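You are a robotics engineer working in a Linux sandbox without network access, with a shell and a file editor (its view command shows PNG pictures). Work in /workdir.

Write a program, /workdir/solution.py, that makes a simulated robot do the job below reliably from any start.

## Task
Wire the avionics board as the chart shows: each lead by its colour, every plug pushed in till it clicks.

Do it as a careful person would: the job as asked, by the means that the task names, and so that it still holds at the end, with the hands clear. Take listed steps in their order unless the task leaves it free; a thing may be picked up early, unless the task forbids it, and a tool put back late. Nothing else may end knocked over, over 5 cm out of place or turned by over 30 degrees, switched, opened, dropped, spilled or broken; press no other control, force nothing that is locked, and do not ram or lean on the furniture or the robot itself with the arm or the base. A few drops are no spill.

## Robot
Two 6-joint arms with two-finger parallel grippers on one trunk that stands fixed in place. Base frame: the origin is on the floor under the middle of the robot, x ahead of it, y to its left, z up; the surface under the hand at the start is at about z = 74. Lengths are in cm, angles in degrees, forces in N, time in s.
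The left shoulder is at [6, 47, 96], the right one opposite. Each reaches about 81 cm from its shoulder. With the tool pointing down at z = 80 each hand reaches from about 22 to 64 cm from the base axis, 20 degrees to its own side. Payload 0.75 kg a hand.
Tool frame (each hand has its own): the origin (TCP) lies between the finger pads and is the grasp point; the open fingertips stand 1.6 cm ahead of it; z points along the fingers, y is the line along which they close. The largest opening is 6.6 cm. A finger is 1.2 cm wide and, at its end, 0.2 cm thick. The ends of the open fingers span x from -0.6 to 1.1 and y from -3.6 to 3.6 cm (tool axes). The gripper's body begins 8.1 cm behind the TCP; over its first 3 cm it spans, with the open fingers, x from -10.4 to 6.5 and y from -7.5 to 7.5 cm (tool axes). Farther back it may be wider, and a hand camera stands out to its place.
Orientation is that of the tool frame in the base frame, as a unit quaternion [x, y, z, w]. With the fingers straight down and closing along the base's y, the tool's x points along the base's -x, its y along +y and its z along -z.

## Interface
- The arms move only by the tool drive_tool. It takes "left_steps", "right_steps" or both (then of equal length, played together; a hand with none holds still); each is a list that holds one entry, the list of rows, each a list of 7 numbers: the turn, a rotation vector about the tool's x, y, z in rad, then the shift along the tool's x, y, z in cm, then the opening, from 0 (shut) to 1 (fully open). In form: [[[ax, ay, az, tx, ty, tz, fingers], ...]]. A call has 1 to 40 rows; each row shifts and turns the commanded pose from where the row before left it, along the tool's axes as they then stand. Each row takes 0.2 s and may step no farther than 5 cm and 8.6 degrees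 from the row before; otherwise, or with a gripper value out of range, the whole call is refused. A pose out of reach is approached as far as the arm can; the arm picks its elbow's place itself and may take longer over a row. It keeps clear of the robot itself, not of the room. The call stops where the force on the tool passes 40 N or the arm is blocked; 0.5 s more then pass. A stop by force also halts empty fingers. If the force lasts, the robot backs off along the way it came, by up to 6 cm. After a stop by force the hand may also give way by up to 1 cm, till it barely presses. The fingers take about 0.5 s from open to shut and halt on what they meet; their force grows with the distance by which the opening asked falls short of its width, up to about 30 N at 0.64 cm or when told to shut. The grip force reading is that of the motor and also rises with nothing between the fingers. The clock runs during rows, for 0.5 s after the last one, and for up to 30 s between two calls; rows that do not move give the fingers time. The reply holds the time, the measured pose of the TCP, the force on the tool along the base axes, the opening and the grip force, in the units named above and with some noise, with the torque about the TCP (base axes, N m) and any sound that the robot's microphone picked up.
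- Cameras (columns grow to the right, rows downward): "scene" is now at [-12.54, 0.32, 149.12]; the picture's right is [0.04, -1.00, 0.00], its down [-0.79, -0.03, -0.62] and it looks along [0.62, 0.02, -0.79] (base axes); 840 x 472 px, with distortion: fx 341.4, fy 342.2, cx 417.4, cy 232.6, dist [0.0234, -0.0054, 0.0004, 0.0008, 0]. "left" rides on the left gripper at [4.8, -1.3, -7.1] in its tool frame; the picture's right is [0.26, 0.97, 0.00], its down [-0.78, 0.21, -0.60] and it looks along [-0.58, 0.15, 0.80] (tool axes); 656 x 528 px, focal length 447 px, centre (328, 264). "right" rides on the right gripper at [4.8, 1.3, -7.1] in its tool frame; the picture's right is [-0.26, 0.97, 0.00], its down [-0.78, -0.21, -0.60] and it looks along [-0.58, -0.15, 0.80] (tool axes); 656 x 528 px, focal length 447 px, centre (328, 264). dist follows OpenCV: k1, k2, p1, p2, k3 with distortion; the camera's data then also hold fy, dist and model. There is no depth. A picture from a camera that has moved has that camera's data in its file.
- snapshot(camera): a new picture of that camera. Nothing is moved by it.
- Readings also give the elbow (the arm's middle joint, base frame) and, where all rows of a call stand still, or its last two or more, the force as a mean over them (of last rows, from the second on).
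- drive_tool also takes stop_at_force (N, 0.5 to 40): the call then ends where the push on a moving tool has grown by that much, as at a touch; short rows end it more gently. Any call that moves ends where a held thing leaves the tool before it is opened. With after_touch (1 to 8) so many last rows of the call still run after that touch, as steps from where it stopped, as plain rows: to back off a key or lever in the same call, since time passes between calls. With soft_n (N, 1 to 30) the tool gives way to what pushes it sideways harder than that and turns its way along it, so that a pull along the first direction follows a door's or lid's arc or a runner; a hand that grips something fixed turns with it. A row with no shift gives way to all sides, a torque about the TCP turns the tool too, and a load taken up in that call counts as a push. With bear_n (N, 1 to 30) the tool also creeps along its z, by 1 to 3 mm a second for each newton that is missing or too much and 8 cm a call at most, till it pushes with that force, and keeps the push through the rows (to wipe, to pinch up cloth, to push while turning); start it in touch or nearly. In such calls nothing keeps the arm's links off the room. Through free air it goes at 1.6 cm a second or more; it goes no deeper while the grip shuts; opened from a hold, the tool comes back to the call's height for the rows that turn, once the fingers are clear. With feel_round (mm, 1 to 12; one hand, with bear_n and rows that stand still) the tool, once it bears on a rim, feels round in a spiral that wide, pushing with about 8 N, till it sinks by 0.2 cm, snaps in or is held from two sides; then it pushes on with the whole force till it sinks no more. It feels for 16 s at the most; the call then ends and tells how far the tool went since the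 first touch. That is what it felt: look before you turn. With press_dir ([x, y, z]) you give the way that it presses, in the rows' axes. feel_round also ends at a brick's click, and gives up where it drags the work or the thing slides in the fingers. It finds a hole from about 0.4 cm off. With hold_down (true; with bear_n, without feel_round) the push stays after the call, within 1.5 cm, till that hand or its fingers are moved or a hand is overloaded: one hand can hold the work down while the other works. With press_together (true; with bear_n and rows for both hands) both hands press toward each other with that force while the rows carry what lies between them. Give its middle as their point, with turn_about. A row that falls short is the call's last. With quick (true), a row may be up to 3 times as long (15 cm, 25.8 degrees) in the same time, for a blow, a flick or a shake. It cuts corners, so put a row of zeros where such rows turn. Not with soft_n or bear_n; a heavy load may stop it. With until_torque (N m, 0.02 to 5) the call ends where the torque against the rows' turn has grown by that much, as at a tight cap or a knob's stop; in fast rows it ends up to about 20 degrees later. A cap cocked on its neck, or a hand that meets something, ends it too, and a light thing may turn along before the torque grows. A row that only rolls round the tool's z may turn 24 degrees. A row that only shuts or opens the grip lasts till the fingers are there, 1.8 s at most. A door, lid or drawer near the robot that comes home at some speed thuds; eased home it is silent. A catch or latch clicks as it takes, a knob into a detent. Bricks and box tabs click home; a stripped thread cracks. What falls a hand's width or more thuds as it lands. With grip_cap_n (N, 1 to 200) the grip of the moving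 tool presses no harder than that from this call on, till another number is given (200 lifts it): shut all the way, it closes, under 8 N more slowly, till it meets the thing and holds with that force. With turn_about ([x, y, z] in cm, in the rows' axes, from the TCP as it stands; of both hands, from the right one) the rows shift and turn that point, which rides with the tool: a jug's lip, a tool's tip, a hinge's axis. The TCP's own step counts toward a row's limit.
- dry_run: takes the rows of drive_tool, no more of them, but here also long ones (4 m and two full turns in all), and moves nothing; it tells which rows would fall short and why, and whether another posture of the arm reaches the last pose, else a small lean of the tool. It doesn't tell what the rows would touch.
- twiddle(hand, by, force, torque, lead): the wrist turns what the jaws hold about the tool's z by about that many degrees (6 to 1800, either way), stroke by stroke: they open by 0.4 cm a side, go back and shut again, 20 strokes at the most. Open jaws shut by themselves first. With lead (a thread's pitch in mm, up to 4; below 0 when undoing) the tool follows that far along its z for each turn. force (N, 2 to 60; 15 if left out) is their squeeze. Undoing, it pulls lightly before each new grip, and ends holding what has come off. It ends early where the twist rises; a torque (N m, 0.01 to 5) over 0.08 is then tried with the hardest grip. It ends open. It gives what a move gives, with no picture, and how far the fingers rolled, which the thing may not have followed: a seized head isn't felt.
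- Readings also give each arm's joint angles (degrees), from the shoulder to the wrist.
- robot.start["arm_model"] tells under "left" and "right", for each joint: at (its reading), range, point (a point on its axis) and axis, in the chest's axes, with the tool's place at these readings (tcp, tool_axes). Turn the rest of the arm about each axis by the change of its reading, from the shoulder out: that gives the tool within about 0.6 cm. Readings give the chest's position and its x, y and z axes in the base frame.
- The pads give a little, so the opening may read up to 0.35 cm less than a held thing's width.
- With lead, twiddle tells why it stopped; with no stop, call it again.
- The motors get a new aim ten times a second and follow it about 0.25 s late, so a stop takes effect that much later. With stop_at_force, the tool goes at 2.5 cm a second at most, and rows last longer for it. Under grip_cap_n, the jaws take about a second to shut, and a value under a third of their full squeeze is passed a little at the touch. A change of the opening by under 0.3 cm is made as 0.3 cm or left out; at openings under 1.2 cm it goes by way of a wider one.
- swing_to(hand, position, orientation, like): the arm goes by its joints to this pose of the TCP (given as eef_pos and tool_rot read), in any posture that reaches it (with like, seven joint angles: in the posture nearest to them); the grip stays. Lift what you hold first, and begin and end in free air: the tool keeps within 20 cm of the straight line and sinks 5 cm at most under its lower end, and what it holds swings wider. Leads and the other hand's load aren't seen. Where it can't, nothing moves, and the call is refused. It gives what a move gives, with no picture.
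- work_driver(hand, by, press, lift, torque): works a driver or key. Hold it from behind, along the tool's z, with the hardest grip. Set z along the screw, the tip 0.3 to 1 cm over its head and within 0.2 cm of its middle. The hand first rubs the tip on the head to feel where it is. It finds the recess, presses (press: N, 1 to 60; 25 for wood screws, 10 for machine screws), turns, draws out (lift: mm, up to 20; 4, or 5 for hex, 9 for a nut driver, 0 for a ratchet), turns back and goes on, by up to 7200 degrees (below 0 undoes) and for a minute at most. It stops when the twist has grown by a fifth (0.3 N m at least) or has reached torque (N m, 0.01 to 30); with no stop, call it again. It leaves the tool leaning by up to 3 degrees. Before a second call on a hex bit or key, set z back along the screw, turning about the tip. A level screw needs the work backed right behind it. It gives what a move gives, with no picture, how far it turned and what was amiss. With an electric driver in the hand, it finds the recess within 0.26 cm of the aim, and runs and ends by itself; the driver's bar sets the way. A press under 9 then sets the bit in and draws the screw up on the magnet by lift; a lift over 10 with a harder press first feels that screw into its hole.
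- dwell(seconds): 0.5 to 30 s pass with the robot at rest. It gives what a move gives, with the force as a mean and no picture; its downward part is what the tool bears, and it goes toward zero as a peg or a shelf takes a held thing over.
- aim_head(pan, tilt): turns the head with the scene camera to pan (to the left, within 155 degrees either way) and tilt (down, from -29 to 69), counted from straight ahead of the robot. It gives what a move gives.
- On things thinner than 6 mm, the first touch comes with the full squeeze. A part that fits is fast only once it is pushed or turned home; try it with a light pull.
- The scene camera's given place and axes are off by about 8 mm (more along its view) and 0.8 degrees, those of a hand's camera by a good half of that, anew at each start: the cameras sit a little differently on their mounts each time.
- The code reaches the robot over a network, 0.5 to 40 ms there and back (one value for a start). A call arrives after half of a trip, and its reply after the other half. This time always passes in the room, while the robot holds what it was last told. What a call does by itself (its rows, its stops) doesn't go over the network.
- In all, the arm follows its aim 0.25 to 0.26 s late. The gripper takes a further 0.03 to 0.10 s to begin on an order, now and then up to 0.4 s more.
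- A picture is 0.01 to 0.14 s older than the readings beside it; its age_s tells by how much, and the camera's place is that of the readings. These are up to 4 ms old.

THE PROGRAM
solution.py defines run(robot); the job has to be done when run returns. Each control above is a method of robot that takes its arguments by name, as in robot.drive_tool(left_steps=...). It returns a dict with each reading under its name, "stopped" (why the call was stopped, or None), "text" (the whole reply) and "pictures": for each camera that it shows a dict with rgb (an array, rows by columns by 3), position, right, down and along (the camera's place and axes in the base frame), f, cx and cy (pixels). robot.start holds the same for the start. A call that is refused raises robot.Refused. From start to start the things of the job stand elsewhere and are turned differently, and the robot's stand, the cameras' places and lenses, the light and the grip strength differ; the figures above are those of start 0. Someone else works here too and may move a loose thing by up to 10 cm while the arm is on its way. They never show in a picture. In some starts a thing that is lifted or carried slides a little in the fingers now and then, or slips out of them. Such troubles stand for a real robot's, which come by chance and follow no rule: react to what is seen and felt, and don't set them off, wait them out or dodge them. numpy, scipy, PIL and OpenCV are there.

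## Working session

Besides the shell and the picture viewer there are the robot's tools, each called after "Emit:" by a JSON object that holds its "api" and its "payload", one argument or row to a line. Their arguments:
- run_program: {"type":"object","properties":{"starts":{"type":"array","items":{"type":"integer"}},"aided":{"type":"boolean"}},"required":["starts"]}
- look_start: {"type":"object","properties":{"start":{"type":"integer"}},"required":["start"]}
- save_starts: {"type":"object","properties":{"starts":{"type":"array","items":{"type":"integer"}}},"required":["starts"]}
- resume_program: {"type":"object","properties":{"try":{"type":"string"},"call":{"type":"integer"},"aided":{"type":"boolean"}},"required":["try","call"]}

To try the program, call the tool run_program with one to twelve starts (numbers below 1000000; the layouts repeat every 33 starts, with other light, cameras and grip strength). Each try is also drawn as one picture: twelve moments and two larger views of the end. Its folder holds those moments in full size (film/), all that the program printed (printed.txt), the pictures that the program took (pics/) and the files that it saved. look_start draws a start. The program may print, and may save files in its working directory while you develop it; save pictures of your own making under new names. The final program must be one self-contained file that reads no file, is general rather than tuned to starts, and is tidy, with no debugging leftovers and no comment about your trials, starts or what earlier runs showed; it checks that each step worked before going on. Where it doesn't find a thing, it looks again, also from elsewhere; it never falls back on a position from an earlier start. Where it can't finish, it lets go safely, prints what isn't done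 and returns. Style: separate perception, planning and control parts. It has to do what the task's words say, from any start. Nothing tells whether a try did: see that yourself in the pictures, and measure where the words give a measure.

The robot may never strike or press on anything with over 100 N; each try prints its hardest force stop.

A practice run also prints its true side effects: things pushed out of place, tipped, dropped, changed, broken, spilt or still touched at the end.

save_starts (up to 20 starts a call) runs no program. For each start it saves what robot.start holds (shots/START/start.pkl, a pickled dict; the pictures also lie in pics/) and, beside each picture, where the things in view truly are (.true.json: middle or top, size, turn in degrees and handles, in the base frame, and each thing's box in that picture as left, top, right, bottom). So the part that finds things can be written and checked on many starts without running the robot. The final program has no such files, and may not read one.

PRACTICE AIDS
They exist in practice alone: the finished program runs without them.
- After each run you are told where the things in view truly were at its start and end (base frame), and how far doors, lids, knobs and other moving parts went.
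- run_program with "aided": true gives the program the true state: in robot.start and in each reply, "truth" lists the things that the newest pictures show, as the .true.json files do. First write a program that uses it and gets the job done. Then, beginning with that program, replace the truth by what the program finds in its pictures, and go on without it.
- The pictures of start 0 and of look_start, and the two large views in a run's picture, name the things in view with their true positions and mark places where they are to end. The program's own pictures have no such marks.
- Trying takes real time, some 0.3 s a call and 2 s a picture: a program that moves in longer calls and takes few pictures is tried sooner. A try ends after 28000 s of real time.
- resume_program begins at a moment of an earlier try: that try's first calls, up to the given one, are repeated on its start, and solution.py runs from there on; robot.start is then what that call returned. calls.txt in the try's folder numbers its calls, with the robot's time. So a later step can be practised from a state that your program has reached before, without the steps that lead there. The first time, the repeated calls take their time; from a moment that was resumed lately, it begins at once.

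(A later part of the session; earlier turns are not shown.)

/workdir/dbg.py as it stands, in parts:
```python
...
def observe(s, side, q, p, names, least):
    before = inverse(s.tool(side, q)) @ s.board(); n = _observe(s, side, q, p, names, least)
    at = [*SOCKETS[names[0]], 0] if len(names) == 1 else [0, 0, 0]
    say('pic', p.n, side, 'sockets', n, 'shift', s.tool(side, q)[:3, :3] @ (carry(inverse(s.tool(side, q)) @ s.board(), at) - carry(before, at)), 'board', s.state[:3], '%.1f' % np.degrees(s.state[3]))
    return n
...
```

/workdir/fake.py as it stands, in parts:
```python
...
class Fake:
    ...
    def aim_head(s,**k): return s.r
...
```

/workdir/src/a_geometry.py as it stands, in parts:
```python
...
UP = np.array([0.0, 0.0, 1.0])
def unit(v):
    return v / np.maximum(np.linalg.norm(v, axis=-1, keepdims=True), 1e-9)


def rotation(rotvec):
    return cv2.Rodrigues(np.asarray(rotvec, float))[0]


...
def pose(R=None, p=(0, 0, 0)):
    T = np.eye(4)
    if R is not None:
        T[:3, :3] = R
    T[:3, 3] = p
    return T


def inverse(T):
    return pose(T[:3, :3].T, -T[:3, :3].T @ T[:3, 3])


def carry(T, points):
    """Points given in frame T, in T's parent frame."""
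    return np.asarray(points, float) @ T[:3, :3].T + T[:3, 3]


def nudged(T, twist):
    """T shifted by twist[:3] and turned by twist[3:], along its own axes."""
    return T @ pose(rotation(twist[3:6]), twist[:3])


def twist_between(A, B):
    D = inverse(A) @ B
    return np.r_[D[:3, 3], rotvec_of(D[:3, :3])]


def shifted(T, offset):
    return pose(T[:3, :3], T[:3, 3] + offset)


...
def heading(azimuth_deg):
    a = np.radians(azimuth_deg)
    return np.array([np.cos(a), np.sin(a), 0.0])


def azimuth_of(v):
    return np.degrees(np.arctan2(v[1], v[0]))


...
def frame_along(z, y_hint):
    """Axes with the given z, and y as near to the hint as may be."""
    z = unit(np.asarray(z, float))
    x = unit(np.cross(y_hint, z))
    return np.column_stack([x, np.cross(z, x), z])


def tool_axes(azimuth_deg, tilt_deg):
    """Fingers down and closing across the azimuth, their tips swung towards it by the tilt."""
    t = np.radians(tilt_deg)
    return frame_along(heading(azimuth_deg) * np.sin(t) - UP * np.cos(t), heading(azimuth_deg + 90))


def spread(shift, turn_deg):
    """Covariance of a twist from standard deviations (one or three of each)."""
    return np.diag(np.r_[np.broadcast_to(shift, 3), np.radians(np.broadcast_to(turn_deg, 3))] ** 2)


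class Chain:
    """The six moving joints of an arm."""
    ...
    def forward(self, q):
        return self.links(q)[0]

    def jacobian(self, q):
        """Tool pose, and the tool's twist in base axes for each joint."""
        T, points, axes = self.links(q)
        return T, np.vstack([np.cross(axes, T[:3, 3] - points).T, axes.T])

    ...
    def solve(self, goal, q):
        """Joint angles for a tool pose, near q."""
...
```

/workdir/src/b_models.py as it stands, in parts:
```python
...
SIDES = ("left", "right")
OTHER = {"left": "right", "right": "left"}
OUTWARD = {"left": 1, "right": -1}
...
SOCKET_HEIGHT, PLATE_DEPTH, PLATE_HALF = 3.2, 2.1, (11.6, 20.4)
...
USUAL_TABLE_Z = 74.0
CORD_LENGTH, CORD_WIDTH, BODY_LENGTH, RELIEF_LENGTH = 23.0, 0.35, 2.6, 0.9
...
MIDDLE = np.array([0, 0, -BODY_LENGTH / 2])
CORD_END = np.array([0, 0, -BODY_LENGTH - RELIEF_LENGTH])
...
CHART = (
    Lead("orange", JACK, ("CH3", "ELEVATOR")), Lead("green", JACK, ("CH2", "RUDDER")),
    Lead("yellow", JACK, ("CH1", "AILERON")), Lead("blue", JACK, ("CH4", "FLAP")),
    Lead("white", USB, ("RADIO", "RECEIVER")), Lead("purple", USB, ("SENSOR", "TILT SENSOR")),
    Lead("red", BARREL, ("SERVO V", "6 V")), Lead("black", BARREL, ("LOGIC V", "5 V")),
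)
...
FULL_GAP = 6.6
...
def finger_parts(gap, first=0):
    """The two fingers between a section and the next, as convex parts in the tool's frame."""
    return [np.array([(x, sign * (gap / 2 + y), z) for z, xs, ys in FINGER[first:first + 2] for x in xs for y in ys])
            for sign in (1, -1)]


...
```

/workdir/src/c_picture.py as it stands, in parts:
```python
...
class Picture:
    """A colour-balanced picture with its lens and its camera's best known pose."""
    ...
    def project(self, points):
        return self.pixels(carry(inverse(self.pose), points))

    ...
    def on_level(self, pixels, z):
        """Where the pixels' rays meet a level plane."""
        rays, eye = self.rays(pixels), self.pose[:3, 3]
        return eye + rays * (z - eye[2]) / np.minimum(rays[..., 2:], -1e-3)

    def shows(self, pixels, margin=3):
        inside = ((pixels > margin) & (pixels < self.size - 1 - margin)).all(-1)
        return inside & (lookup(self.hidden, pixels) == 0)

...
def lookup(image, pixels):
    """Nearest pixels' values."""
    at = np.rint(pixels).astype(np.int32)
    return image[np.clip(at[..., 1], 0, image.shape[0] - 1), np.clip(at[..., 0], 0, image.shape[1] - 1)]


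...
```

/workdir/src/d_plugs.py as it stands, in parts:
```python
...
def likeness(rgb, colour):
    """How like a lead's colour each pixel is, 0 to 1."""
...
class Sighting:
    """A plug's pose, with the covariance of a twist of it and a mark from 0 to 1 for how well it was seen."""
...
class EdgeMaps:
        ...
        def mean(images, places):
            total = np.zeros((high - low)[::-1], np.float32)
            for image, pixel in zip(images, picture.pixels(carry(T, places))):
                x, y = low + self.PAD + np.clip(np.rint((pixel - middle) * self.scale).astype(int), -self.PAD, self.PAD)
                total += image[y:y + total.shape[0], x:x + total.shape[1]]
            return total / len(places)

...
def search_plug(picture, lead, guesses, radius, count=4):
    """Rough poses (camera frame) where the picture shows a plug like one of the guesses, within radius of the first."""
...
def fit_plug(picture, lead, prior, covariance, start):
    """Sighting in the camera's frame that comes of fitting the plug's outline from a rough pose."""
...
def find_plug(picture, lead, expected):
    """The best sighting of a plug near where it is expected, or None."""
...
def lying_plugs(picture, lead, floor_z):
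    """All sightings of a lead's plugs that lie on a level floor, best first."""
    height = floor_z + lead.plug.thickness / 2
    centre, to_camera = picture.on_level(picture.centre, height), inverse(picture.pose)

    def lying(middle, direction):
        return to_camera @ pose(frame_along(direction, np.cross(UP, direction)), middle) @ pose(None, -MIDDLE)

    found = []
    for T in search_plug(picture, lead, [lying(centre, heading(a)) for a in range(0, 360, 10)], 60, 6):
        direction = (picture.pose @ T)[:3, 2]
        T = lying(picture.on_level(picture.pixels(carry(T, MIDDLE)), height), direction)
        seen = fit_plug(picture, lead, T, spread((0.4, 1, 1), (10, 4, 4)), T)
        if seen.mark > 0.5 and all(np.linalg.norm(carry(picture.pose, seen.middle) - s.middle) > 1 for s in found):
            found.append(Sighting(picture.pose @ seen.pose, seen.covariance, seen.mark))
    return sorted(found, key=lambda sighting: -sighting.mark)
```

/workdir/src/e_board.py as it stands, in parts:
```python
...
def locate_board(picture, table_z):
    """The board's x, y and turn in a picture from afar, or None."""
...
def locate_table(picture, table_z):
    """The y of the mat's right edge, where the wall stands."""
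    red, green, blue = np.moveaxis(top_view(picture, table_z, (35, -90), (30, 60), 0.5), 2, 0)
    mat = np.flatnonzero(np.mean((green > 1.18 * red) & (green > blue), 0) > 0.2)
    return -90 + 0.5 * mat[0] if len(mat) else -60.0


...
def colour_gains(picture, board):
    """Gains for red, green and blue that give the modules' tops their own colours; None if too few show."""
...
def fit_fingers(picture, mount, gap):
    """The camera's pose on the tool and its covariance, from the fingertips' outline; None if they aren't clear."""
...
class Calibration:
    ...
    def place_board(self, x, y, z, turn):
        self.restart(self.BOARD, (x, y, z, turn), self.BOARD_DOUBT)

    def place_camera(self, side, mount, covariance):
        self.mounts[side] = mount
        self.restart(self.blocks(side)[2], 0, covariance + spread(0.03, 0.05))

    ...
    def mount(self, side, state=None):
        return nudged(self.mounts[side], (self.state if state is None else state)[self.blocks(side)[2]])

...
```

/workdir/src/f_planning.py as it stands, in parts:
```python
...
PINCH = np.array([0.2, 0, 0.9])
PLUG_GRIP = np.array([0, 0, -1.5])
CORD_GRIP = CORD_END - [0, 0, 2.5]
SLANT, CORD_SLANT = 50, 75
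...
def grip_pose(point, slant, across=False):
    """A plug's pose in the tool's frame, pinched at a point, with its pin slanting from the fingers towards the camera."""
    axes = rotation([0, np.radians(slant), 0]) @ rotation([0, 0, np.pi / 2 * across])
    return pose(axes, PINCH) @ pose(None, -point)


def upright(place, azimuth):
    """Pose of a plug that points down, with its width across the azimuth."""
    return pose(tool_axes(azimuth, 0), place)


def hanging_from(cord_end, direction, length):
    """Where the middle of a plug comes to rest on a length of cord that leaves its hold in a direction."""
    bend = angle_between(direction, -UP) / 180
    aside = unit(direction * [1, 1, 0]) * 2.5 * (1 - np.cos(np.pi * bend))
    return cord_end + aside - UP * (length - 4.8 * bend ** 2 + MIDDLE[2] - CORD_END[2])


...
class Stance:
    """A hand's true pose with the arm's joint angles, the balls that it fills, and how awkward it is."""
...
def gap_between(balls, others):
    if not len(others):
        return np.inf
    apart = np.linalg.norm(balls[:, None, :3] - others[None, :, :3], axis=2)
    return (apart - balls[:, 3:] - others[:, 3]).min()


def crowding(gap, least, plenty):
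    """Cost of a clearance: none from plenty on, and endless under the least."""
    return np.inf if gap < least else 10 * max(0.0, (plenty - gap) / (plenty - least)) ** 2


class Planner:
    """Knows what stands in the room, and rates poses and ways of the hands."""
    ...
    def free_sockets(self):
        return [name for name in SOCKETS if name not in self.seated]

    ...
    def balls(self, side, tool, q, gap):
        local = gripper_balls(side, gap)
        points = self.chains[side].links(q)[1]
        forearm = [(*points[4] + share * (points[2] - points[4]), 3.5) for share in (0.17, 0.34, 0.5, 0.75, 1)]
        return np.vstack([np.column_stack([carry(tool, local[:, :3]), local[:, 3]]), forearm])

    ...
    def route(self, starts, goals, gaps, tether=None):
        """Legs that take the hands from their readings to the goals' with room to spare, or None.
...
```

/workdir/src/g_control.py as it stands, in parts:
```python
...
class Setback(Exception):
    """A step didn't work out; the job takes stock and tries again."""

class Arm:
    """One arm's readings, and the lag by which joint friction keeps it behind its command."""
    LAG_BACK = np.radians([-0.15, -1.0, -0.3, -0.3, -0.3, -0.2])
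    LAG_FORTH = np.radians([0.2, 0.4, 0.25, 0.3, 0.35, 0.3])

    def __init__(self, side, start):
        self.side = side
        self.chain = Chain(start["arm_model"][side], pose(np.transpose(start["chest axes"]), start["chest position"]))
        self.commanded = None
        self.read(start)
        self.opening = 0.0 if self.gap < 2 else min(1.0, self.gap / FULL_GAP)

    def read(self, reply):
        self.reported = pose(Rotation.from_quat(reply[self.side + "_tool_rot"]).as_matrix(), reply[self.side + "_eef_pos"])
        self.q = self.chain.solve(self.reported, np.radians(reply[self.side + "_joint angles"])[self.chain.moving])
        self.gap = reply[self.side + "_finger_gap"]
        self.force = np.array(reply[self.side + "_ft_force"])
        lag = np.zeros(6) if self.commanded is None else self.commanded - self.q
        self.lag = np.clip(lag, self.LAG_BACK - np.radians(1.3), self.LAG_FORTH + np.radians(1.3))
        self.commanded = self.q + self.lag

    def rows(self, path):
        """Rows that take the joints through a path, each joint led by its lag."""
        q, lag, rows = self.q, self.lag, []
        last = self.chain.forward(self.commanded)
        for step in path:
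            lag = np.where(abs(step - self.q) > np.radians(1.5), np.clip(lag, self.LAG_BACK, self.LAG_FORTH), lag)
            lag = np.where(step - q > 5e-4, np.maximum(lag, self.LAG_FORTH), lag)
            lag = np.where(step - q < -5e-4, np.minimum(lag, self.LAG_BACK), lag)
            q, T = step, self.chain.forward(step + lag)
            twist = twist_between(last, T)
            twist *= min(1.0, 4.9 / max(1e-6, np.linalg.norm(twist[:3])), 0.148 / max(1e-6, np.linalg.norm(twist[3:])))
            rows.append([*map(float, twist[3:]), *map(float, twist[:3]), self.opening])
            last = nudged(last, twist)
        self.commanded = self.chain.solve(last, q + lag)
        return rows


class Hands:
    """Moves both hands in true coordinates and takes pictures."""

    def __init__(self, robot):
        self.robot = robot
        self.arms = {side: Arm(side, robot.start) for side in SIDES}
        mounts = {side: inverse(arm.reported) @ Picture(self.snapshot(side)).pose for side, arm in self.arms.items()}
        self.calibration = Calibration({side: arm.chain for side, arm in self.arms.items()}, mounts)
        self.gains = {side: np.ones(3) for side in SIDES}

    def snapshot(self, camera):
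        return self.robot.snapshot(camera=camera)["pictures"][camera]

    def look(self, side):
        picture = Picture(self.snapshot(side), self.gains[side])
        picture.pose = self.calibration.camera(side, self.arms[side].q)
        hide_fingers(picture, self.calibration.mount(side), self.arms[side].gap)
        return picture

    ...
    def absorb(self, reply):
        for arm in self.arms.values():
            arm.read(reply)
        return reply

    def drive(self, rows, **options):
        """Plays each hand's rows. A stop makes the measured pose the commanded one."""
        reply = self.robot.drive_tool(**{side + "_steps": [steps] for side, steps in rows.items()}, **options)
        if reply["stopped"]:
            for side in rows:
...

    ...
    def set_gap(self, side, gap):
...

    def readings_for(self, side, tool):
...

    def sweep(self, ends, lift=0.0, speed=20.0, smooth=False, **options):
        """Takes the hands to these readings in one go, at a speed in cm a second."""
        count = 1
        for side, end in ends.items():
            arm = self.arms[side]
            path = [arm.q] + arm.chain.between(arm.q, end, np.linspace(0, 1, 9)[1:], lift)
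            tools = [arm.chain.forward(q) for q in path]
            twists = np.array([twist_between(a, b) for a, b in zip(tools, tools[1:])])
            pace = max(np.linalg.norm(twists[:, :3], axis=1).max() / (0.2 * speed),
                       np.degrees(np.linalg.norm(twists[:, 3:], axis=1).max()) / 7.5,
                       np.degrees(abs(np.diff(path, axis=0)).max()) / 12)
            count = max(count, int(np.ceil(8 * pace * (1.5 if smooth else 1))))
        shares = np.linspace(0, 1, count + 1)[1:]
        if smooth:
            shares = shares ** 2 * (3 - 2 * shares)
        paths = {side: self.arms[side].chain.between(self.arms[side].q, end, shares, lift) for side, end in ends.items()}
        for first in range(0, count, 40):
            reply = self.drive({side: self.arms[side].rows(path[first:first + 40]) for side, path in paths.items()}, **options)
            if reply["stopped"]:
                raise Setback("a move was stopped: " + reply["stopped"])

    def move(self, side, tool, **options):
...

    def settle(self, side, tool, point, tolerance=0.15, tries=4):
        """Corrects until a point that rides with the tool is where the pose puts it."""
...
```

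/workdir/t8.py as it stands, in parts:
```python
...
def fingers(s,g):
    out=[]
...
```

View /workdir/v/m.png

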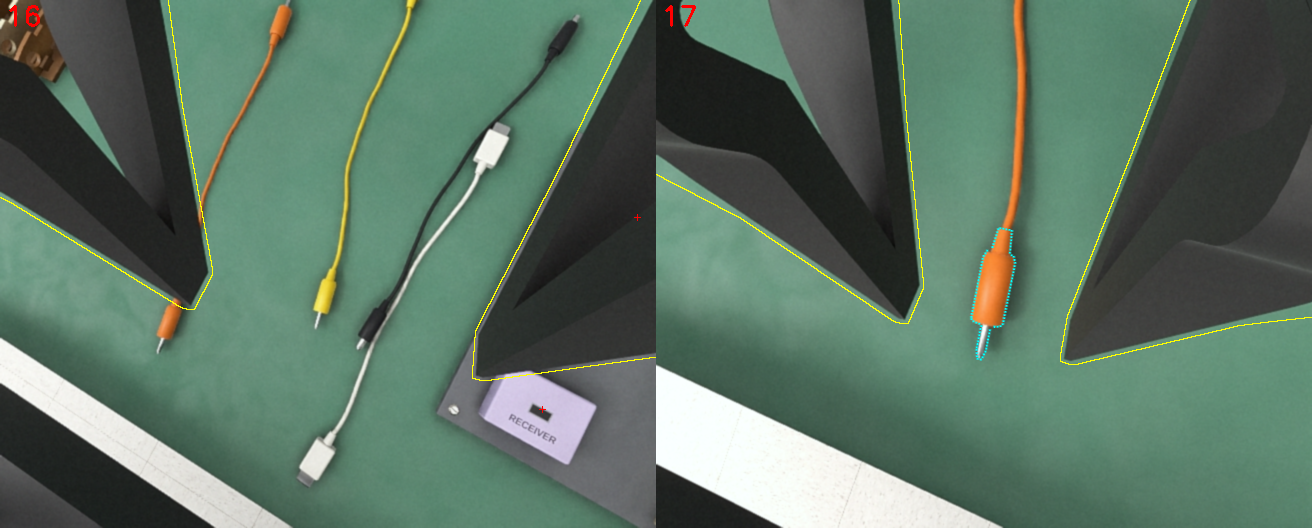

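```bash
cd /workdir && cp -r src src_v1 && python - <<'E'
import re
p='src/g_control.py'; s=open(p).read()
a=s.index('class Arm:'); b=s.index('class Hands:')
s=s[:a]+'''class Arm:
    """One arm's readings, and the lag by which friction and load keep each joint behind its command."""
    LAG_BACK = np.radians([-0.15, -1.0, -0.3, -0.3, -0.3, -0.2])
    LAG_FORTH = np.radians([0.2, 0.4, 0.25, 0.3, 0.35, 0.3])
    GIVE = np.radians(1 / np.array([0.8, 5.5, 4.0, 1.0, 3.0, 0.15]))

    def __init__(self, side, start):
        self.side = side
        self.chain = Chain(start["arm_model"][side], pose(np.transpose(start["chest axes"]), start["chest position"]))
        self.q = self.commanded = None
        self.driven, self.pressing = np.zeros(6), False
        self.read(start)
        self.opening = 0.0 if self.gap < 2 else min(1.0, self.gap / FULL_GAP)

    def read(self, reply):
        """Takes new readings. In free air they also correct what is believed of the command, which isn't read."""
        self.reported = pose(Rotation.from_quat(reply[self.side + "_tool_rot"]).as_matrix(), reply[self.side + "_eef_pos"])
        before, self.q = self.q, self.chain.solve(self.reported, np.radians(reply[self.side + "_joint angles"])[self.chain.moving])
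        self.gap = reply[self.side + "_finger_gap"]
        self.wrench = np.r_[reply[self.side + "_ft_force"], reply[self.side + "_ft_torque"]]
        if self.commanded is None:
            self.commanded, self.pressing = self.q, False
        elif not self.pressing:
            lag, moved = self.commanded - self.q, np.degrees(abs(self.q - before))
            usual = np.where(self.driven > 0, self.LAG_FORTH, self.LAG_BACK)
            lag += abs(self.driven) * np.interp(moved, (1, 5), (0.6, 1)) * (usual - lag)
            self.commanded = self.q + np.clip(lag, self.LAG_BACK - np.radians(0.4), self.LAG_FORTH + np.radians(0.4))
        self.driven = np.zeros(6)

    def rows_through(self, commands):
        last, rows = self.chain.forward(self.commanded), []
        for command in commands:
            twist = twist_between(last, self.chain.forward(command))
            twist *= min(1.0, 4.9 / max(1e-6, np.linalg.norm(twist[:3])), 0.148 / max(1e-6, np.linalg.norm(twist[3:])))
            rows.append([*map(float, twist[3:]), *map(float, twist[:3]), self.opening])
            last = nudged(last, twist)
        self.commanded = self.chain.solve(last, commands[-1])
        return rows

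    def free_rows(self, path):
        """Rows that take the joints through a path in free air, each joint led by its lag."""
        reached, lag, commands = self.q, self.commanded - self.q, []
        for q in path:
            moves = abs(q - reached) > np.radians(0.08)
            self.driven = np.where(moves, np.sign(q - reached), self.driven)
            lag = np.where(moves, np.where(q > reached, self.LAG_FORTH, self.LAG_BACK), lag)
            reached = np.where(moves, q, reached)
            commands.append(reached + lag)
        return self.rows_through(commands)

    def pressing_rows(self, q, point, force, count):
        """Rows that make a point of the tool press with a force, and with no other, at the posture q."""
        T, J = self.chain.jacobian(q)
        load = self.GIVE * (J.T @ np.r_[force, np.cross(T[:3, :3] @ point, force)]) / 100
        friction = np.interp((q + load - self.q) / np.radians(0.3), (-1, 1), (0, 1))
        command = q + load + self.LAG_BACK + friction * (self.LAG_FORTH - self.LAG_BACK)
        self.pressing = True
        return self.rows_through(np.linspace(self.commanded, command, count + 1)[1:])

    def relaxing_rows(self, count):
        """Rows that take the push off where the tool now is."""
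        return self.rows_through(np.linspace(self.commanded, self.q + (self.LAG_BACK + self.LAG_FORTH) / 2, count + 1)[1:])


'''+s[b:]
s=s.replace('''        self.gains = {side: np.ones(3) for side in SIDES}
''','''        self.gains = {side: np.ones(3) for side in SIDES}
        self.clicks = 0
''')
s=s.replace('''            arm.read(reply)
        return reply
''','''            arm.read(reply)
        self.clicks += "snap" in str(reply.get("heard"))
        return reply
''')
s=s.replace("self.arms[side].rows(path[first:first + 40])","self.arms[side].free_rows(path[first:first + 40])")
s+='''
    def press(self, side, tool, point, newtons):
        """Pushes a point of the tool straight down, with the tool held at a true pose."""
        arm = self.arms[side]
        reply = self.drive({side: arm.pressing_rows(self.readings_for(side, tool), point, -newtons * UP, 3)})
        if reply["stopped"]:
            raise Setback("a push was stopped: " + reply["stopped"])

    def relax(self, side):
        arm = self.arms[side]
        if arm.pressing:
            self.drive({side: arm.relaxing_rows(3)})
            arm.pressing = False
'''
open(p,'w').write(s)

p='src/d_plugs.py'; s=open(p).read()
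a=s.index('    found = []\n    for T in search_plug(picture, lead, [lying')
s=s[:a]+'''    fits, found = [], []
    for T in search_plug(picture, lead, [lying(centre, heading(a)) for a in range(0, 360, 10)], 60, 8):
        direction = (picture.pose @ T)[:3, 2]
        T = lying(picture.on_level(picture.pixels(carry(T, MIDDLE)), height), direction)
        seen = fit_plug(picture, lead, T, spread((0.4, 1, 1), (10, 4, 4)), T)
        fits.append(Sighting(picture.pose @ seen.pose, seen.covariance, seen.mark))
    for seen in sorted(fits, key=lambda sighting: -sighting.mark):
        if seen.mark > 0.55 and all(np.linalg.norm(seen.middle - other.middle) > 3 for other in found):
            found.append(seen)
    return found


def clutter(picture, lead, sighting):
    """How much of other leads lies where the fingers would come down beside a plug, 0 to 1."""
    along = unit(sighting.pose[:3, 2] * [1, 1, 0])
    offsets = np.linspace(0.1, 1.1, 9) + lead.plug.width / 2
    points = [sighting.middle - 0.4 * UP + a * along + b * np.cross(along, UP)
              for a in np.linspace(-1.2, 1.2, 7) for b in np.r_[offsets, -offsets]]
    pixels = picture.project(points)
    colours = lookup(picture.rgb, pixels)
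    others = np.max([likeness(colours, other.colour) for other in CHART if other is not lead], 0)
    return min(1.0, 8 * np.mean((others > 0.5) & picture.shows(pixels)))
'''
open(p,'w').write(s)
E
cat > src/h_skills.py <<'E'

# =============================================================================
# Skills: looking about, taking hold, pushing home
# =============================================================================

@dataclass
class Hold:
    """How a hand has its end of the lead: the plug's pose in the tool's frame, and whether it has only the cord."""
    grip: np.ndarray
    by_cord: bool = False

    @property
    def across(self):
        return abs(self.grip[1, 0]) > 0.7

    def cord_end(self):
        return PINCH if self.by_cord else carry(self.grip, CORD_END)

    def free_length(self):
        return CORD_LENGTH - (CORD_END[2] - CORD_GRIP[2]) * self.by_cord

    def width(self, plug):
        return CORD_WIDTH if self.by_cord else plug.thickness if self.across else plug.width

    def upright_tool(self, cord_end, azimuth):
        """The tool's pose that has the plug point down, with the cord leaving the hold at a place."""
        axes = upright((0, 0, 0), azimuth) @ inverse(pose(frame_along(self.grip[:3, 2], [0, 1, 0]), self.grip[:3, 3]))
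        return shifted(axes, cord_end - carry(axes, self.cord_end()))


def facing(plug_pose, azimuth):
    """A round plug's pose, rolled to suit a hand that comes along the azimuth."""
    return pose(frame_along(plug_pose[:3, 2], heading(azimuth + 90)), plug_pose[:3, 3])


def flipped(plug_pose):
    return plug_pose @ pose(rotation(np.pi * UP))


def cheapest(options, key=lambda option: option[0]):
    best = min(options, key=key, default=None)
    return None if best is None or key(best) == np.inf else best


def best_stance(stances):
    return cheapest(stances, lambda stance: stance.cost)


class Skills:
    """The single steps of the job. Each checks its own outcome and raises Setback if it failed."""

    def __init__(self, robot):
        self.robot, self.hands = robot, Hands(robot)
        self.calibration, self.arms = self.hands.calibration, self.hands.arms
        self.planner, self.lead, self.holds = None, None, {}

    # ---- getting about

    def stance_now(self, side):
        tool, arm = self.hands.tool(side), self.arms[side]
        return Stance(side, tool, arm.q, self.planner.balls(side, tool, arm.q, arm.gap), 0.0)

    def anchors(self):
        return [self.calibration.socket(name) - CORD_END for name in self.lead.sockets if name in self.planner.seated]

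    def overstretch(self, tools):
        ends = [carry(tools[side], hold.cord_end()) for side, hold in self.holds.items()] + self.anchors()
        length = min(hold.free_length() for hold in self.holds.values())
        return max((np.linalg.norm(a - b) - (length - 2) for a, b in permutations(ends, 2)), default=-9)

    def travel(self, tools, **options):
        """Takes hands to true poses by a free way."""
        goals = {side: self.hands.readings_for(side, tool) for side, tool in tools.items()}
        goals = {side: q for side, q in goals.items() if abs(q - self.arms[side].q).max() > np.radians(1.5)}
        if not goals:
            return
        legs = self.planner.route({side: arm.q for side, arm in self.arms.items()}, goals,
                                  {side: arm.gap for side, arm in self.arms.items()}, self.overstretch if self.holds else None)
        if legs is None:
            raise Setback("no free way for the " + " and ".join(goals) + " hand")
        for ends, lift in legs:
            self.hands.sweep(ends, lift, **options)
            self.check_holds()

    @staticmethod
    def rest_pose(side):
        return pose(tool_axes(-25 * OUTWARD[side], 0), (30, 36 * OUTWARD[side], 100))

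    def rest(self, *sides):
        self.travel({side: self.rest_pose(side) for side in sides})

    def viewing(self, side, target, axes, distance, dip=0.0):
        """Tool pose from which the camera sees a target at a distance, dip degrees under the picture's middle."""
        spot = carry(self.calibration.mount(side), distance * np.array([0, -np.sin(np.radians(dip)), np.cos(np.radians(dip))]))
        return pose(axes, target - axes @ spot)

    # ---- the board

    def find_board(self):
        for pan, tilt in ((0, 50), (-10, 44), (8, 56)):
            self.hands.absorb(self.robot.aim_head(pan=pan, tilt=tilt))
            picture = Picture(self.hands.snapshot("scene"))
            found = locate_board(picture, USUAL_TABLE_Z)
            if found is not None:
                self.calibration.place_board(found[0], found[1], USUAL_TABLE_Z + SOCKET_HEIGHT, found[2])
                return locate_table(picture, USUAL_TABLE_Z)
        raise Setback("the board is not to be seen")

    def measure_mount(self, side):
        for turn in (0, 25, -25, 50):
            if turn:
                self.travel({side: self.rest_pose(side) @ pose(rotation(UP * np.radians(turn)))})
            found = fit_fingers(Picture(self.hands.snapshot(side)), self.calibration.mounts[side], self.arms[side].gap)
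            if found:
                return self.calibration.place_camera(side, *found)
        raise Setback(f"the {side} camera doesn't show its fingertips")

    def study_board(self, side):
        """Looks at the board from several sides, which calibrates the arm."""
        middle, views, gains = self.calibration.board()[:3, 3], 0, []
        radial = azimuth_of(middle - self.arms[side].chain.shoulder)
        for turn, tilt, distance, dip in ((0, -5, 30, 0), (50, -15, 24, 0), (40, 42, 22, 16), (-35, 42, 22, 16), (-30, 5, 22, 0)):
            axes = tool_axes(radial + turn * OUTWARD[side], tilt)
            stance = best_stance(
                self.planner.stance(side, self.viewing(side, middle + [-back, aside * OUTWARD[side], 0], axes, distance, dip), FULL_GAP)
                for back in (0, 3) for aside in (2, 6, 10))
            if stance:
                self.travel({side: stance.tool})
                picture = self.hands.look(side)
                if self.calibration.observe(side, self.arms[side].q, picture, self.planner.free_sockets(), 5):
                    views += 1
                    gains.append(colour_gains(picture, self.calibration.board()))
        gains = [g for g in gains if g is not None]
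        if views < 3 or not gains:
            raise Setback(f"the {side} camera doesn't show the sockets")
        self.hands.gains[side] = self.hands.gains[side] * np.median(gains, 0)

    def get_ready(self):
        for side in SIDES:
            self.arms[side].opening = 1.0
        self.hands.sweep({side: self.hands.readings_for(side, self.rest_pose(side)) for side in SIDES}, lift=3)
        self.planner = Planner(self.calibration, self.find_board())
        for side in SIDES:
            self.measure_mount(side)
            self.study_board(side)
            self.rest(side)

    # ---- taking a lead from the table

    def survey(self, side, x, aside):
        """A picture from above of a place on the table, aside from the board's middle; None if the arm can't take one."""
        target = np.array([x, self.calibration.board()[1, 3] + OUTWARD[side] * aside, self.planner.table_z])
        stance = best_stance(
            self.planner.stance(side, self.viewing(side, target, tool_axes(turn * OUTWARD[side], tilt), 36), FULL_GAP)
            for turn in (10, -10, -30) for tilt in (-30, -20, -10, 0, 10))
        if stance is None:
            return None
        self.arms[side].opening = 1.0
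        self.travel({side: stance.tool, OTHER[side]: self.rest_pose(OTHER[side])})
        return self.hands.look(side)

    def table_grasps(self, side, sighting):
        """Costed ways to take a lying plug: the grip and the tool's pose."""
        plug = self.lead.plug
        direction = unit(sighting.pose[:3, 2] * [1, 1, 0])
        lying = pose(frame_along(direction, np.cross(direction, UP)), sighting.middle) @ pose(None, -MIDDLE)
        for slant, extra in ((SLANT, 0), (70, 16), (90, 14), (110, 18)):
            grip = grip_pose(PLUG_GRIP if slant == SLANT else MIDDLE, slant)
            tool = lying @ inverse(grip)
            lowest = carry(tool, np.vstack(finger_parts(0)))[:, 2].min()
            tool = shifted(tool, UP * max(0.0, sighting.middle[2] - plug.thickness / 2 + 0.03 - lowest))
            cost = extra + sum(self.planner.stance(side, shifted(tool, UP * up), plug.width + 1.3).cost for up in (0, 6)) / 2
            yield cost, inverse(tool) @ lying, tool

    def take_from_table(self, side, sighting):
        plug = self.lead.plug
        doubt = spread((0.25, 1.2, 1.2), (8, 3, 3))
        for height in (6, 2):
            grasp = cheapest(self.table_grasps(side, sighting))
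            if grasp is None:
                raise Setback("the plug lies out of reach")
            self.arms[side].opening = (plug.width + (2.5 if height > 3 else 1.3)) / FULL_GAP
            if height > 3:
                self.travel({side: shifted(grasp[2], UP * height), OTHER[side]: self.rest_pose(OTHER[side])})
            else:
                self.hands.move(side, shifted(grasp[2], UP * height))
            sighting = find_plug(self.hands.look(side), self.lead, Sighting(sighting.pose, doubt))
            if sighting is None:
                raise Setback("the plug isn't where it was")
            doubt = spread((0.15, 0.3, 0.3), (4, 3, 3))
        _, grip, tool = cheapest(self.table_grasps(side, sighting)) or grasp
        self.hands.settle(side, shifted(tool, UP * 1.2), PINCH, 0.2, 2)
        self.hands.move(side, tool, speed=5)
        self.hands.settle(side, tool, PINCH, 0.2, 2)
        self.close_on(side, Hold(inverse(self.hands.tool(side)) @ tool @ grip))
        self.hands.move(side, shifted(self.hands.tool(side), UP * 6), speed=10)
        self.measure_hold(side, self.hands.look(side))

    # ---- what is in hand

    def has_hold(self, side, hold):
        width = hold.width(self.lead.plug)
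        return width - 0.33 < self.arms[side].gap < width + 0.15

    def check_holds(self):
        for side, hold in list(self.holds.items()):
            if self.arms[side].gap < hold.width(self.lead.plug) - (0.33 if hold.by_cord else 0.55):
                del self.holds[side]
                raise Setback(f"the lead has slipped from the {side} hand")

    def close_on(self, side, hold):
        hold.grip[1, 3] = 0
        self.hands.set_gap(side, 0)
        if not self.has_hold(side, hold):
            gap = self.arms[side].gap
            self.hands.set_gap(side, self.lead.plug.width + 1.3)
            raise Setback(f"the {side} fingers closed to {gap:.2f} cm")
        self.holds[side] = hold

    def measure_hold(self, side, picture):
        """Updates where the plug sits in the fingers. Tells whether the picture showed it."""
        self.check_holds()
        hold, tool = self.holds[side], self.hands.tool(side)
        axis = unit(hold.grip[:3, 2] * [1, 0, 1])
        square = pose(frame_along(axis, [0, 1, 0]), hold.grip[:3, 3] * [1, 0, 1])
        if hold.across:
            square = square @ pose(rotation(UP * np.pi / 2))
        for shift, turn in ((0.25, 4), (0.5, 14)):
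            doubt = (spread((0.04, shift, shift), (turn, 1.5, 1.5)) if hold.across
                     else spread((shift, 0.04, shift), (1.5, turn, 1.5)))
            seen = find_plug(picture, self.lead, Sighting(tool @ square, doubt))
            if seen:
                hold.grip = inverse(tool) @ seen.pose
                return True
        return False

    def let_go(self, side):
        """Opens a hand and draws it back."""
        hold = self.holds.pop(side)
        self.hands.set_gap(side, hold.width(self.lead.plug) + (2 if hold.by_cord else 0.8))
        tool = self.hands.tool(side)
        self.hands.move(side, shifted(tool, -3.5 * tool[:3, 2] + 1.5 * UP), speed=10)

    # ---- from hand to hand

    def free_end(self, tool, hold):
        """Where the far plug should hang from a hand that alone has the lead."""
        plug = tool @ hold.grip
        middle = hanging_from(carry(tool, hold.cord_end()), -plug[:3, 2], hold.free_length())
        return upright(middle + UP * MIDDLE[2], azimuth_of(plug[:3, 1]) - 90)

    def hanging_grasps(self, side, plug_pose, grip, others, azimuths):
        """Stances in which a hand would have a hanging plug by this grip."""
        plugs = [facing(plug_pose, a) for a in azimuths] if self.lead.plug.round else [plug_pose, flipped(plug_pose)]
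        for plug in plugs:
            tool = plug @ inverse(grip)
            stance = self.planner.stance(side, tool, 4, others)
            if stance.cost < np.inf:
                stance.cost += self.planner.stance(side, self.stand_off(tool, 8), 4, others).cost / 2
            yield stance

    @staticmethod
    def stand_off(tool, distance):
        return shifted(tool, distance * (0.25 * UP - unit(tool[:3, 2] * [1, 1, 0])))

    def passing(self, holder, grip):
        """Tool poses for both hands, with the lead's free end over the board and the other hand on it by this grip."""
        hold, board, taker = self.holds[holder], self.calibration.board()[:3, 3], OTHER[holder]
        options = []
        for back, aside, azimuth in product((4, 9), (-5, 2, 9), range(-20, 101, 20)):
            axes = pose(tool_axes(-azimuth * OUTWARD[holder], 30))
            place = np.array([max(30, board[0] - back), board[1] + aside, board[2] + 15])
            stance = self.planner.stance(holder, shifted(axes, place - carry(self.free_end(axes, hold), MIDDLE)), 1.2)
            if stance.cost < 15:
                azimuths = -OUTWARD[taker] * np.arange(0, 101, 20)
                grasps = self.hanging_grasps(taker, self.free_end(stance.tool, hold), grip, [stance], azimuths)
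                options += [(stance.cost + grasp.cost, stance.tool, grasp.tool) for grasp in grasps]
        best = cheapest(options)
        if best is None:
            raise Setback("no place to pass the lead")
        return best[1:]

    def hoist(self, side, goal):
        """Lifts the lead to the goal's height, as near above where it lies as the arm can."""
        now = self.hands.tool(side)
        back = -(now @ self.holds[side].grip)[:3, 2] * [1, 1, 0]
        options = []
        for ahead, share, tilt in product((0, 8, 16), (0, 0.3, 0.6), (0, 15, 30)):
            place = (1 - share) * (now[:3, 3] + ahead * back) + share * goal[:3, 3]
            tool = pose(tool_axes(azimuth_of(now[:3, 1]) - 90, tilt), (*place[:2], goal[2, 3]))
            options.append((self.planner.stance(side, tool, 1.2).cost + 10 * share - 0.1 * ahead, tool))
        best = cheapest(options)
        if best:
            self.travel({side: best[1]}, speed=20, smooth=True)

    def pass_free_end(self, holder, wanted):
        """Lets the lead hang from one hand, and takes its free end with the other."""
        high, low = self.passing(holder, wanted.grip)
        if self.hands.tool(holder)[2, 3] < high[2, 3] - 8:
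            self.hoist(holder, high)
        self.travel({holder: high}, speed=20, smooth=True)
        expected = Sighting(self.free_end(self.hands.tool(holder), self.holds[holder]), spread((2, 2, 1.5), (4, 4, 25)))
        self.take_hanging(OTHER[holder], expected, wanted, low)

    def take_hanging(self, side, expected, wanted, tool):
        """Takes a plug that hangs about where expected, or its cord, from about this tool pose."""
        holder, azimuth = self.stance_now(OTHER[side]), azimuth_of(tool[:3, 2])
        sink = UP * (CORD_GRIP[2] - PLUG_GRIP[2]) * wanted.by_cord
        looks = ((10, None), (4.5, spread(0.5, (3, 3, 12))), (0, spread(0.25, (2, 2, 8))))
        for distance, doubt in looks[:2 if wanted.by_cord else 3]:
            self.arms[side].opening = (4.5 if distance > 5 else 3.5) / FULL_GAP
            if distance > 5:
                self.travel({side: shifted(self.stand_off(tool, distance), sink)})
            else:
                self.hands.move(side, shifted(self.stand_off(tool, distance), sink), speed=12)
            self.check_holds()
            seen = find_plug(self.hands.look(side), self.lead, expected if doubt is None else Sighting(expected.pose, doubt))
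            if seen is None:
                raise Setback("the hanging plug is not to be seen")
            stance = best_stance(self.hanging_grasps(side, seen.pose, wanted.grip, [holder], [azimuth]))
            if stance is None:
                raise Setback("the plug hangs out of reach")
            expected, tool = seen, stance.tool
        self.hands.settle(side, tool, PINCH, 0.2, 3)
        self.close_on(side, Hold(inverse(self.hands.tool(side)) @ tool @ wanted.grip, wanted.by_cord))
        if not wanted.by_cord:
            self.measure_hold(side, self.hands.look(side))

    def take_over(self, helper, wanted):
        """With one end seated, takes the plug that dangles under the helper's fingers; the helper lets go."""
        hold, taker, anchor = self.holds[helper], OTHER[helper], self.anchors()[0]
        options = []
        for bearing, (radius, height), azimuth in product(range(90, 271, 30), ((9, 10), (5, 12)), range(20, 121, 20)):
            place = anchor + radius * heading(bearing) + height * UP
            stance = self.planner.stance(helper, hold.upright_tool(place, -azimuth * OUTWARD[helper]), CORD_WIDTH)
            if stance.cost < 15:
                cord = np.column_stack([np.linspace(anchor, place, 8)[:6], np.zeros(6)])
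                for grasp in self.hanging_grasps(taker, stance.tool @ hold.grip, wanted.grip, [stance],
                                                 -OUTWARD[taker] * np.arange(0, 121, 20)):
                    if grasp.cost < np.inf:
                        options.append((stance.cost + grasp.cost + crowding(gap_between(grasp.balls, cord), -9, 3), stance.tool, grasp.tool))
        best = cheapest(options)
        if best is None:
            raise Setback("no place to take the plug over")
        self.travel({helper: best[1]}, speed=15)
        self.take_hanging(taker, Sighting(self.hands.tool(helper) @ hold.grip, spread(0.9, (8, 8, 25))), wanted, best[2])
        self.let_go(helper)
        self.rest(helper)

    def release_end(self, side):
        """With the lead in both hands, brings one hand under the other and lets its end hang."""
        keeper, hold = OTHER[side], self.holds[side]
        high, low = self.passing(keeper, grip_pose(PLUG_GRIP, SLANT))
        end = carry(self.free_end(high, self.holds[keeper]), CORD_END)
        low = shifted(low, end - carry(low, hold.cord_end()))
        if self.hands.tool(side)[2, 3] > self.hands.tool(keeper)[2, 3] - 8:
            level = (high[2, 3] - low[2, 3]) / 2
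            self.travel({keeper: shifted(high, [0, 7 * OUTWARD[keeper], -level]), side: shifted(low, [0, 7 * OUTWARD[side], level])})
        self.travel({keeper: high, side: low}, speed=12)
        self.let_go(side)

    # ---- plugging in

    def seatings(self, side, socket, grip, seated):
        """Stances with a plug in this grip home in the socket."""
        board = azimuth_of(self.calibration.board()[:3, 0])
        if self.lead.plug.round:
            grip = pose(frame_along(grip[:3, 2], [0, 1, 0]), grip[:3, 3])
        gap = Hold(grip).width(self.lead.plug) + 0.5
        for azimuth in range(-100, 101, 10) if self.lead.plug.round else (0, 180):
            tool = upright(self.calibration.socket(socket), board + azimuth) @ inverse(grip)
            yield self.planner.stance(side, tool, gap, seated=seated)

    def waiting_places(self, side, holds, working):
        """Costed poses in which a hand keeps its end near while the other works in the given stance."""
        hold, now = holds[side], self.hands.tool(side)[:3, 3]
        others = [working] + [self.planner.stance(working.side, shifted(working.tool, up * UP - back * working.tool[:3, 2]), 2)
                              for up, back in ((7, 0), (1.5, 3.5))]
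        anchor = carry(working.tool, holds[working.side].cord_end())
        rings = ((12, 8), (9, 11)) if hold.by_cord else ((14, 6), (12, 10))
        for bearing, (radius, height), azimuth in product(range(30, 211, 30), rings, range(-10, 111, 30)):
            place = anchor + radius * heading(bearing * OUTWARD[side]) + height * UP
            stance = self.planner.stance(side, hold.upright_tool(place, -azimuth * OUTWARD[side]), 1.2, others)
            yield stance.cost + 0.05 * np.linalg.norm(place - now), stance.tool

    def plug_in(self, side, socket):
        working = best_stance(self.seatings(side, socket, self.holds[side].grip, self.planner.seated))
        if working is None:
            raise Setback(f"the {side} hand can't get at {socket}")
        goals = {side: shifted(working.tool, 7 * UP), OTHER[side]: self.rest_pose(OTHER[side])}
        if OTHER[side] in self.holds:
            waiting = cheapest(self.waiting_places(OTHER[side], self.holds, working))
            if waiting is None:
                raise Setback("no room for the other hand")
            goals[OTHER[side]] = waiting[1]
        self.travel(goals, speed=15)
        self.push_home(side, socket, working.tool)
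        self.let_go(side)
        self.rest(side)

    def push_home(self, side, socket, tool):
        """From above the socket: sees where plug and socket are, and pushes the plug in till it clicks."""
        plug, hold = self.lead.plug, self.holds[side]
        azimuth = azimuth_of((tool @ hold.grip)[:3, 1]) - 90

        def above(height):
            return upright(self.calibration.socket(socket) + (plug.pin_length + height) * UP, azimuth) @ inverse(hold.grip)

        def depth():
            return (self.calibration.socket(socket) - carry(self.hands.tool(side) @ hold.grip, plug.tip))[2]

        for attempt in range(5):
            self.hands.move(side, above(0.9), speed=10)
            picture = self.hands.look(side)
            if not self.measure_hold(side, picture):
                raise Setback("the plug is not to be seen in the fingers")
            self.calibration.observe(side, self.arms[side].q, picture, [socket], 1)
            tip, clicks = carry(hold.grip, plug.tip), self.hands.clicks
            self.hands.settle(side, above(0.25), tip, 0.13)
            self.hands.move(side, above(-0.15))
            for newtons in (4, 9, 15, 21, 27, 33):
                self.hands.press(side, above(-max(depth(), 0.1)), tip, newtons)
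                if self.hands.clicks > clicks or (newtons > 10 and depth() < 0.4):
                    break
            self.hands.relax(side)
            if self.hands.clicks > clicks:
                self.planner.seated[socket] = plug
                return
        self.hands.move(side, above(4), speed=8)
        raise Setback(f"no click from {socket}")
E
cat > src/i_job.py <<'E'

# =============================================================================
# The job
# =============================================================================

@dataclass
class Plan:
    """Which hand plugs into which socket first, and how each hand has to hold the lead for that."""
    cost: float
    side: str
    socket: str
    holds: dict


class Job(Skills):
    """Decides each next step from what is in the hands and in the sockets."""
    NEW_GRIP_COST, TAKE_OVER_COST = 25, 12
    # Places to look for a lead, nearest first: x, and the distance aside from the board's middle.
    LOOKOUTS = (((39, 27), (39, 40)), ((27, 22), (27, 42), (54, 27), (54, 44)), ((28, 6), (42, 8), (40, 54)))

    def __init__(self, robot):
        super().__init__(robot)
        self.surveys, self.failed_grasps = {}, []

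    def open_sockets(self):
        return [name for name in self.lead.sockets if name not in self.planner.seated]

    # ---- choosing

    def new_holds(self):
        return [Hold(grip_pose(PLUG_GRIP, SLANT, across)) for across in ([False] if self.lead.plug.round else [False, True])]

    def possible_holds(self, side, by_cord):
        """Costed holds of a kind: the one that the hand has, and those that it could take."""
        present = self.holds.get(side)
        new = [Hold(grip_pose(CORD_GRIP, CORD_SLANT), True)] if by_cord else self.new_holds()
        return [(self.NEW_GRIP_COST * bool(present), hold) for hold in new] + [(0, present)] * bool(present and present.by_cord == by_cord)

    def easiest_seating(self, side, socket, holds, seated):
        """The cheapest of the costed holds for a socket: cost, hold and stance."""
        options = ((cost + stance.cost, hold, stance) for cost, hold in holds for stance in self.seatings(side, socket, hold.grip, seated))
        return cheapest(options) or (np.inf, None, None)

    def plan(self):
        options = []
        for (first, second), side in product(permutations(self.lead.sockets), SIDES):
            other, then = OTHER[side], {**self.planner.seated, first: self.lead.plug}
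            cost, hold, stance = self.easiest_seating(side, first, self.possible_holds(side, False), self.planner.seated)
            if stance is None:
                continue
            extra, cord = cheapest(self.possible_holds(other, True))
            alone = self.easiest_seating(side, second, [(extra + self.TAKE_OVER_COST, new) for new in self.new_holds()], then)
            shared = self.easiest_seating(other, second, self.possible_holds(other, False), then)
            for more, helping in ((alone[0], cord), shared[:2]):
                options.append((cost + more, stance, first, {side: hold, other: helping}))
        best = Plan(np.inf, None, None, None)
        for cost, stance, socket, holds in sorted(options, key=lambda option: option[0]):
            if cost < best.cost:
                cost += min(waiting for waiting, _ in self.waiting_places(OTHER[stance.side], holds, stance))
                if cost < best.cost:
                    best = Plan(cost, stance.side, socket, holds)
        if best.cost == np.inf:
            raise Setback("the hands can't get at the sockets")
        return best

    def lying_options(self, picture):
        for sighting in lying_plugs(picture, self.lead, self.planner.table_z):
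            failures = sum(np.linalg.norm(place - sighting.middle) < 2 for place in self.failed_grasps)
            doubt = 15 * (1 - sighting.mark) + 8 * clutter(picture, self.lead, sighting) + 8 * failures
            for side in SIDES:
                yield doubt + min(grasp[0] for grasp in self.table_grasps(side, sighting)), side, sighting

    def fetch(self):
        """Finds the lead and takes the plug that is easiest to get at."""
        options = []
        for places in self.LOOKOUTS:
            for lookout in product(SIDES, places):
                if lookout not in self.surveys:
                    self.surveys[lookout] = self.survey(lookout[0], *lookout[1])
                if self.surveys[lookout] is not None:
                    options += self.lying_options(self.surveys[lookout])
            best = cheapest(options)
            if best:
                break
        try:
            if best is None:
                raise Setback("the lead is not to be seen")
            self.failed_grasps.append(best[2].middle)
            self.take_from_table(best[1], best[2])
        except Setback:
            self.surveys.clear()
            raise

    # ---- doing

    def next_step(self):
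        self.check_holds()
        sockets = self.open_sockets()
        if not self.holds:
            return self.fetch()
        side, hold = next(iter(self.holds.items()))
        if len(sockets) == 1:
            if not hold.by_cord:
                return self.plug_in(side, sockets[0])
            wanted = self.easiest_seating(OTHER[side], sockets[0], [(0, new) for new in self.new_holds()], self.planner.seated)[1]
            return self.take_over(side, wanted)
        plan = self.plan()
        if len(self.holds) == 1:
            return self.pass_free_end(side, plan.holds[OTHER[side]])
        for side in reversed(list(self.holds)):
            if plan.holds[side] is not self.holds[side]:
                return self.release_end(side)
        self.plug_in(plan.side, plan.socket)

    def recover(self):
        """Takes the push off, and gets the empty hands out of the way."""
        for side in SIDES:
            self.hands.relax(side)
            if side not in self.holds:
                tool = self.hands.tool(side)
                if tool[2, 3] < self.rest_pose(side)[2, 3] - 3:
                    self.hands.move(side, shifted(tool, 3 * UP - 4 * tool[:3, 2]), speed=10)
                self.rest(side)

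    def wire(self, lead):
        """Plugs in both ends of a lead. Tells whether that worked."""
        self.lead, self.failed_grasps = lead, []
        setbacks, shaken = 0, False
        for _ in range(30):
            try:
                if shaken:
                    shaken = False
                    self.recover()
                if not self.open_sockets() or setbacks > 3:
                    break
                self.next_step()
            except Setback as setback:
                print(f"{lead.colour} lead: {setback}")
                setbacks, shaken = setbacks + 1, True
        for side in list(self.holds):
            self.let_go(side)
        return not self.open_sockets()


def run(robot):
    job = Job(robot)
    job.get_ready()
    for lead in CHART:
        if not job.wire(lead):
            print(f"Not done: the {lead.colour} lead.")
    job.rest(*SIDES)
E
```

```text
(no output)
```

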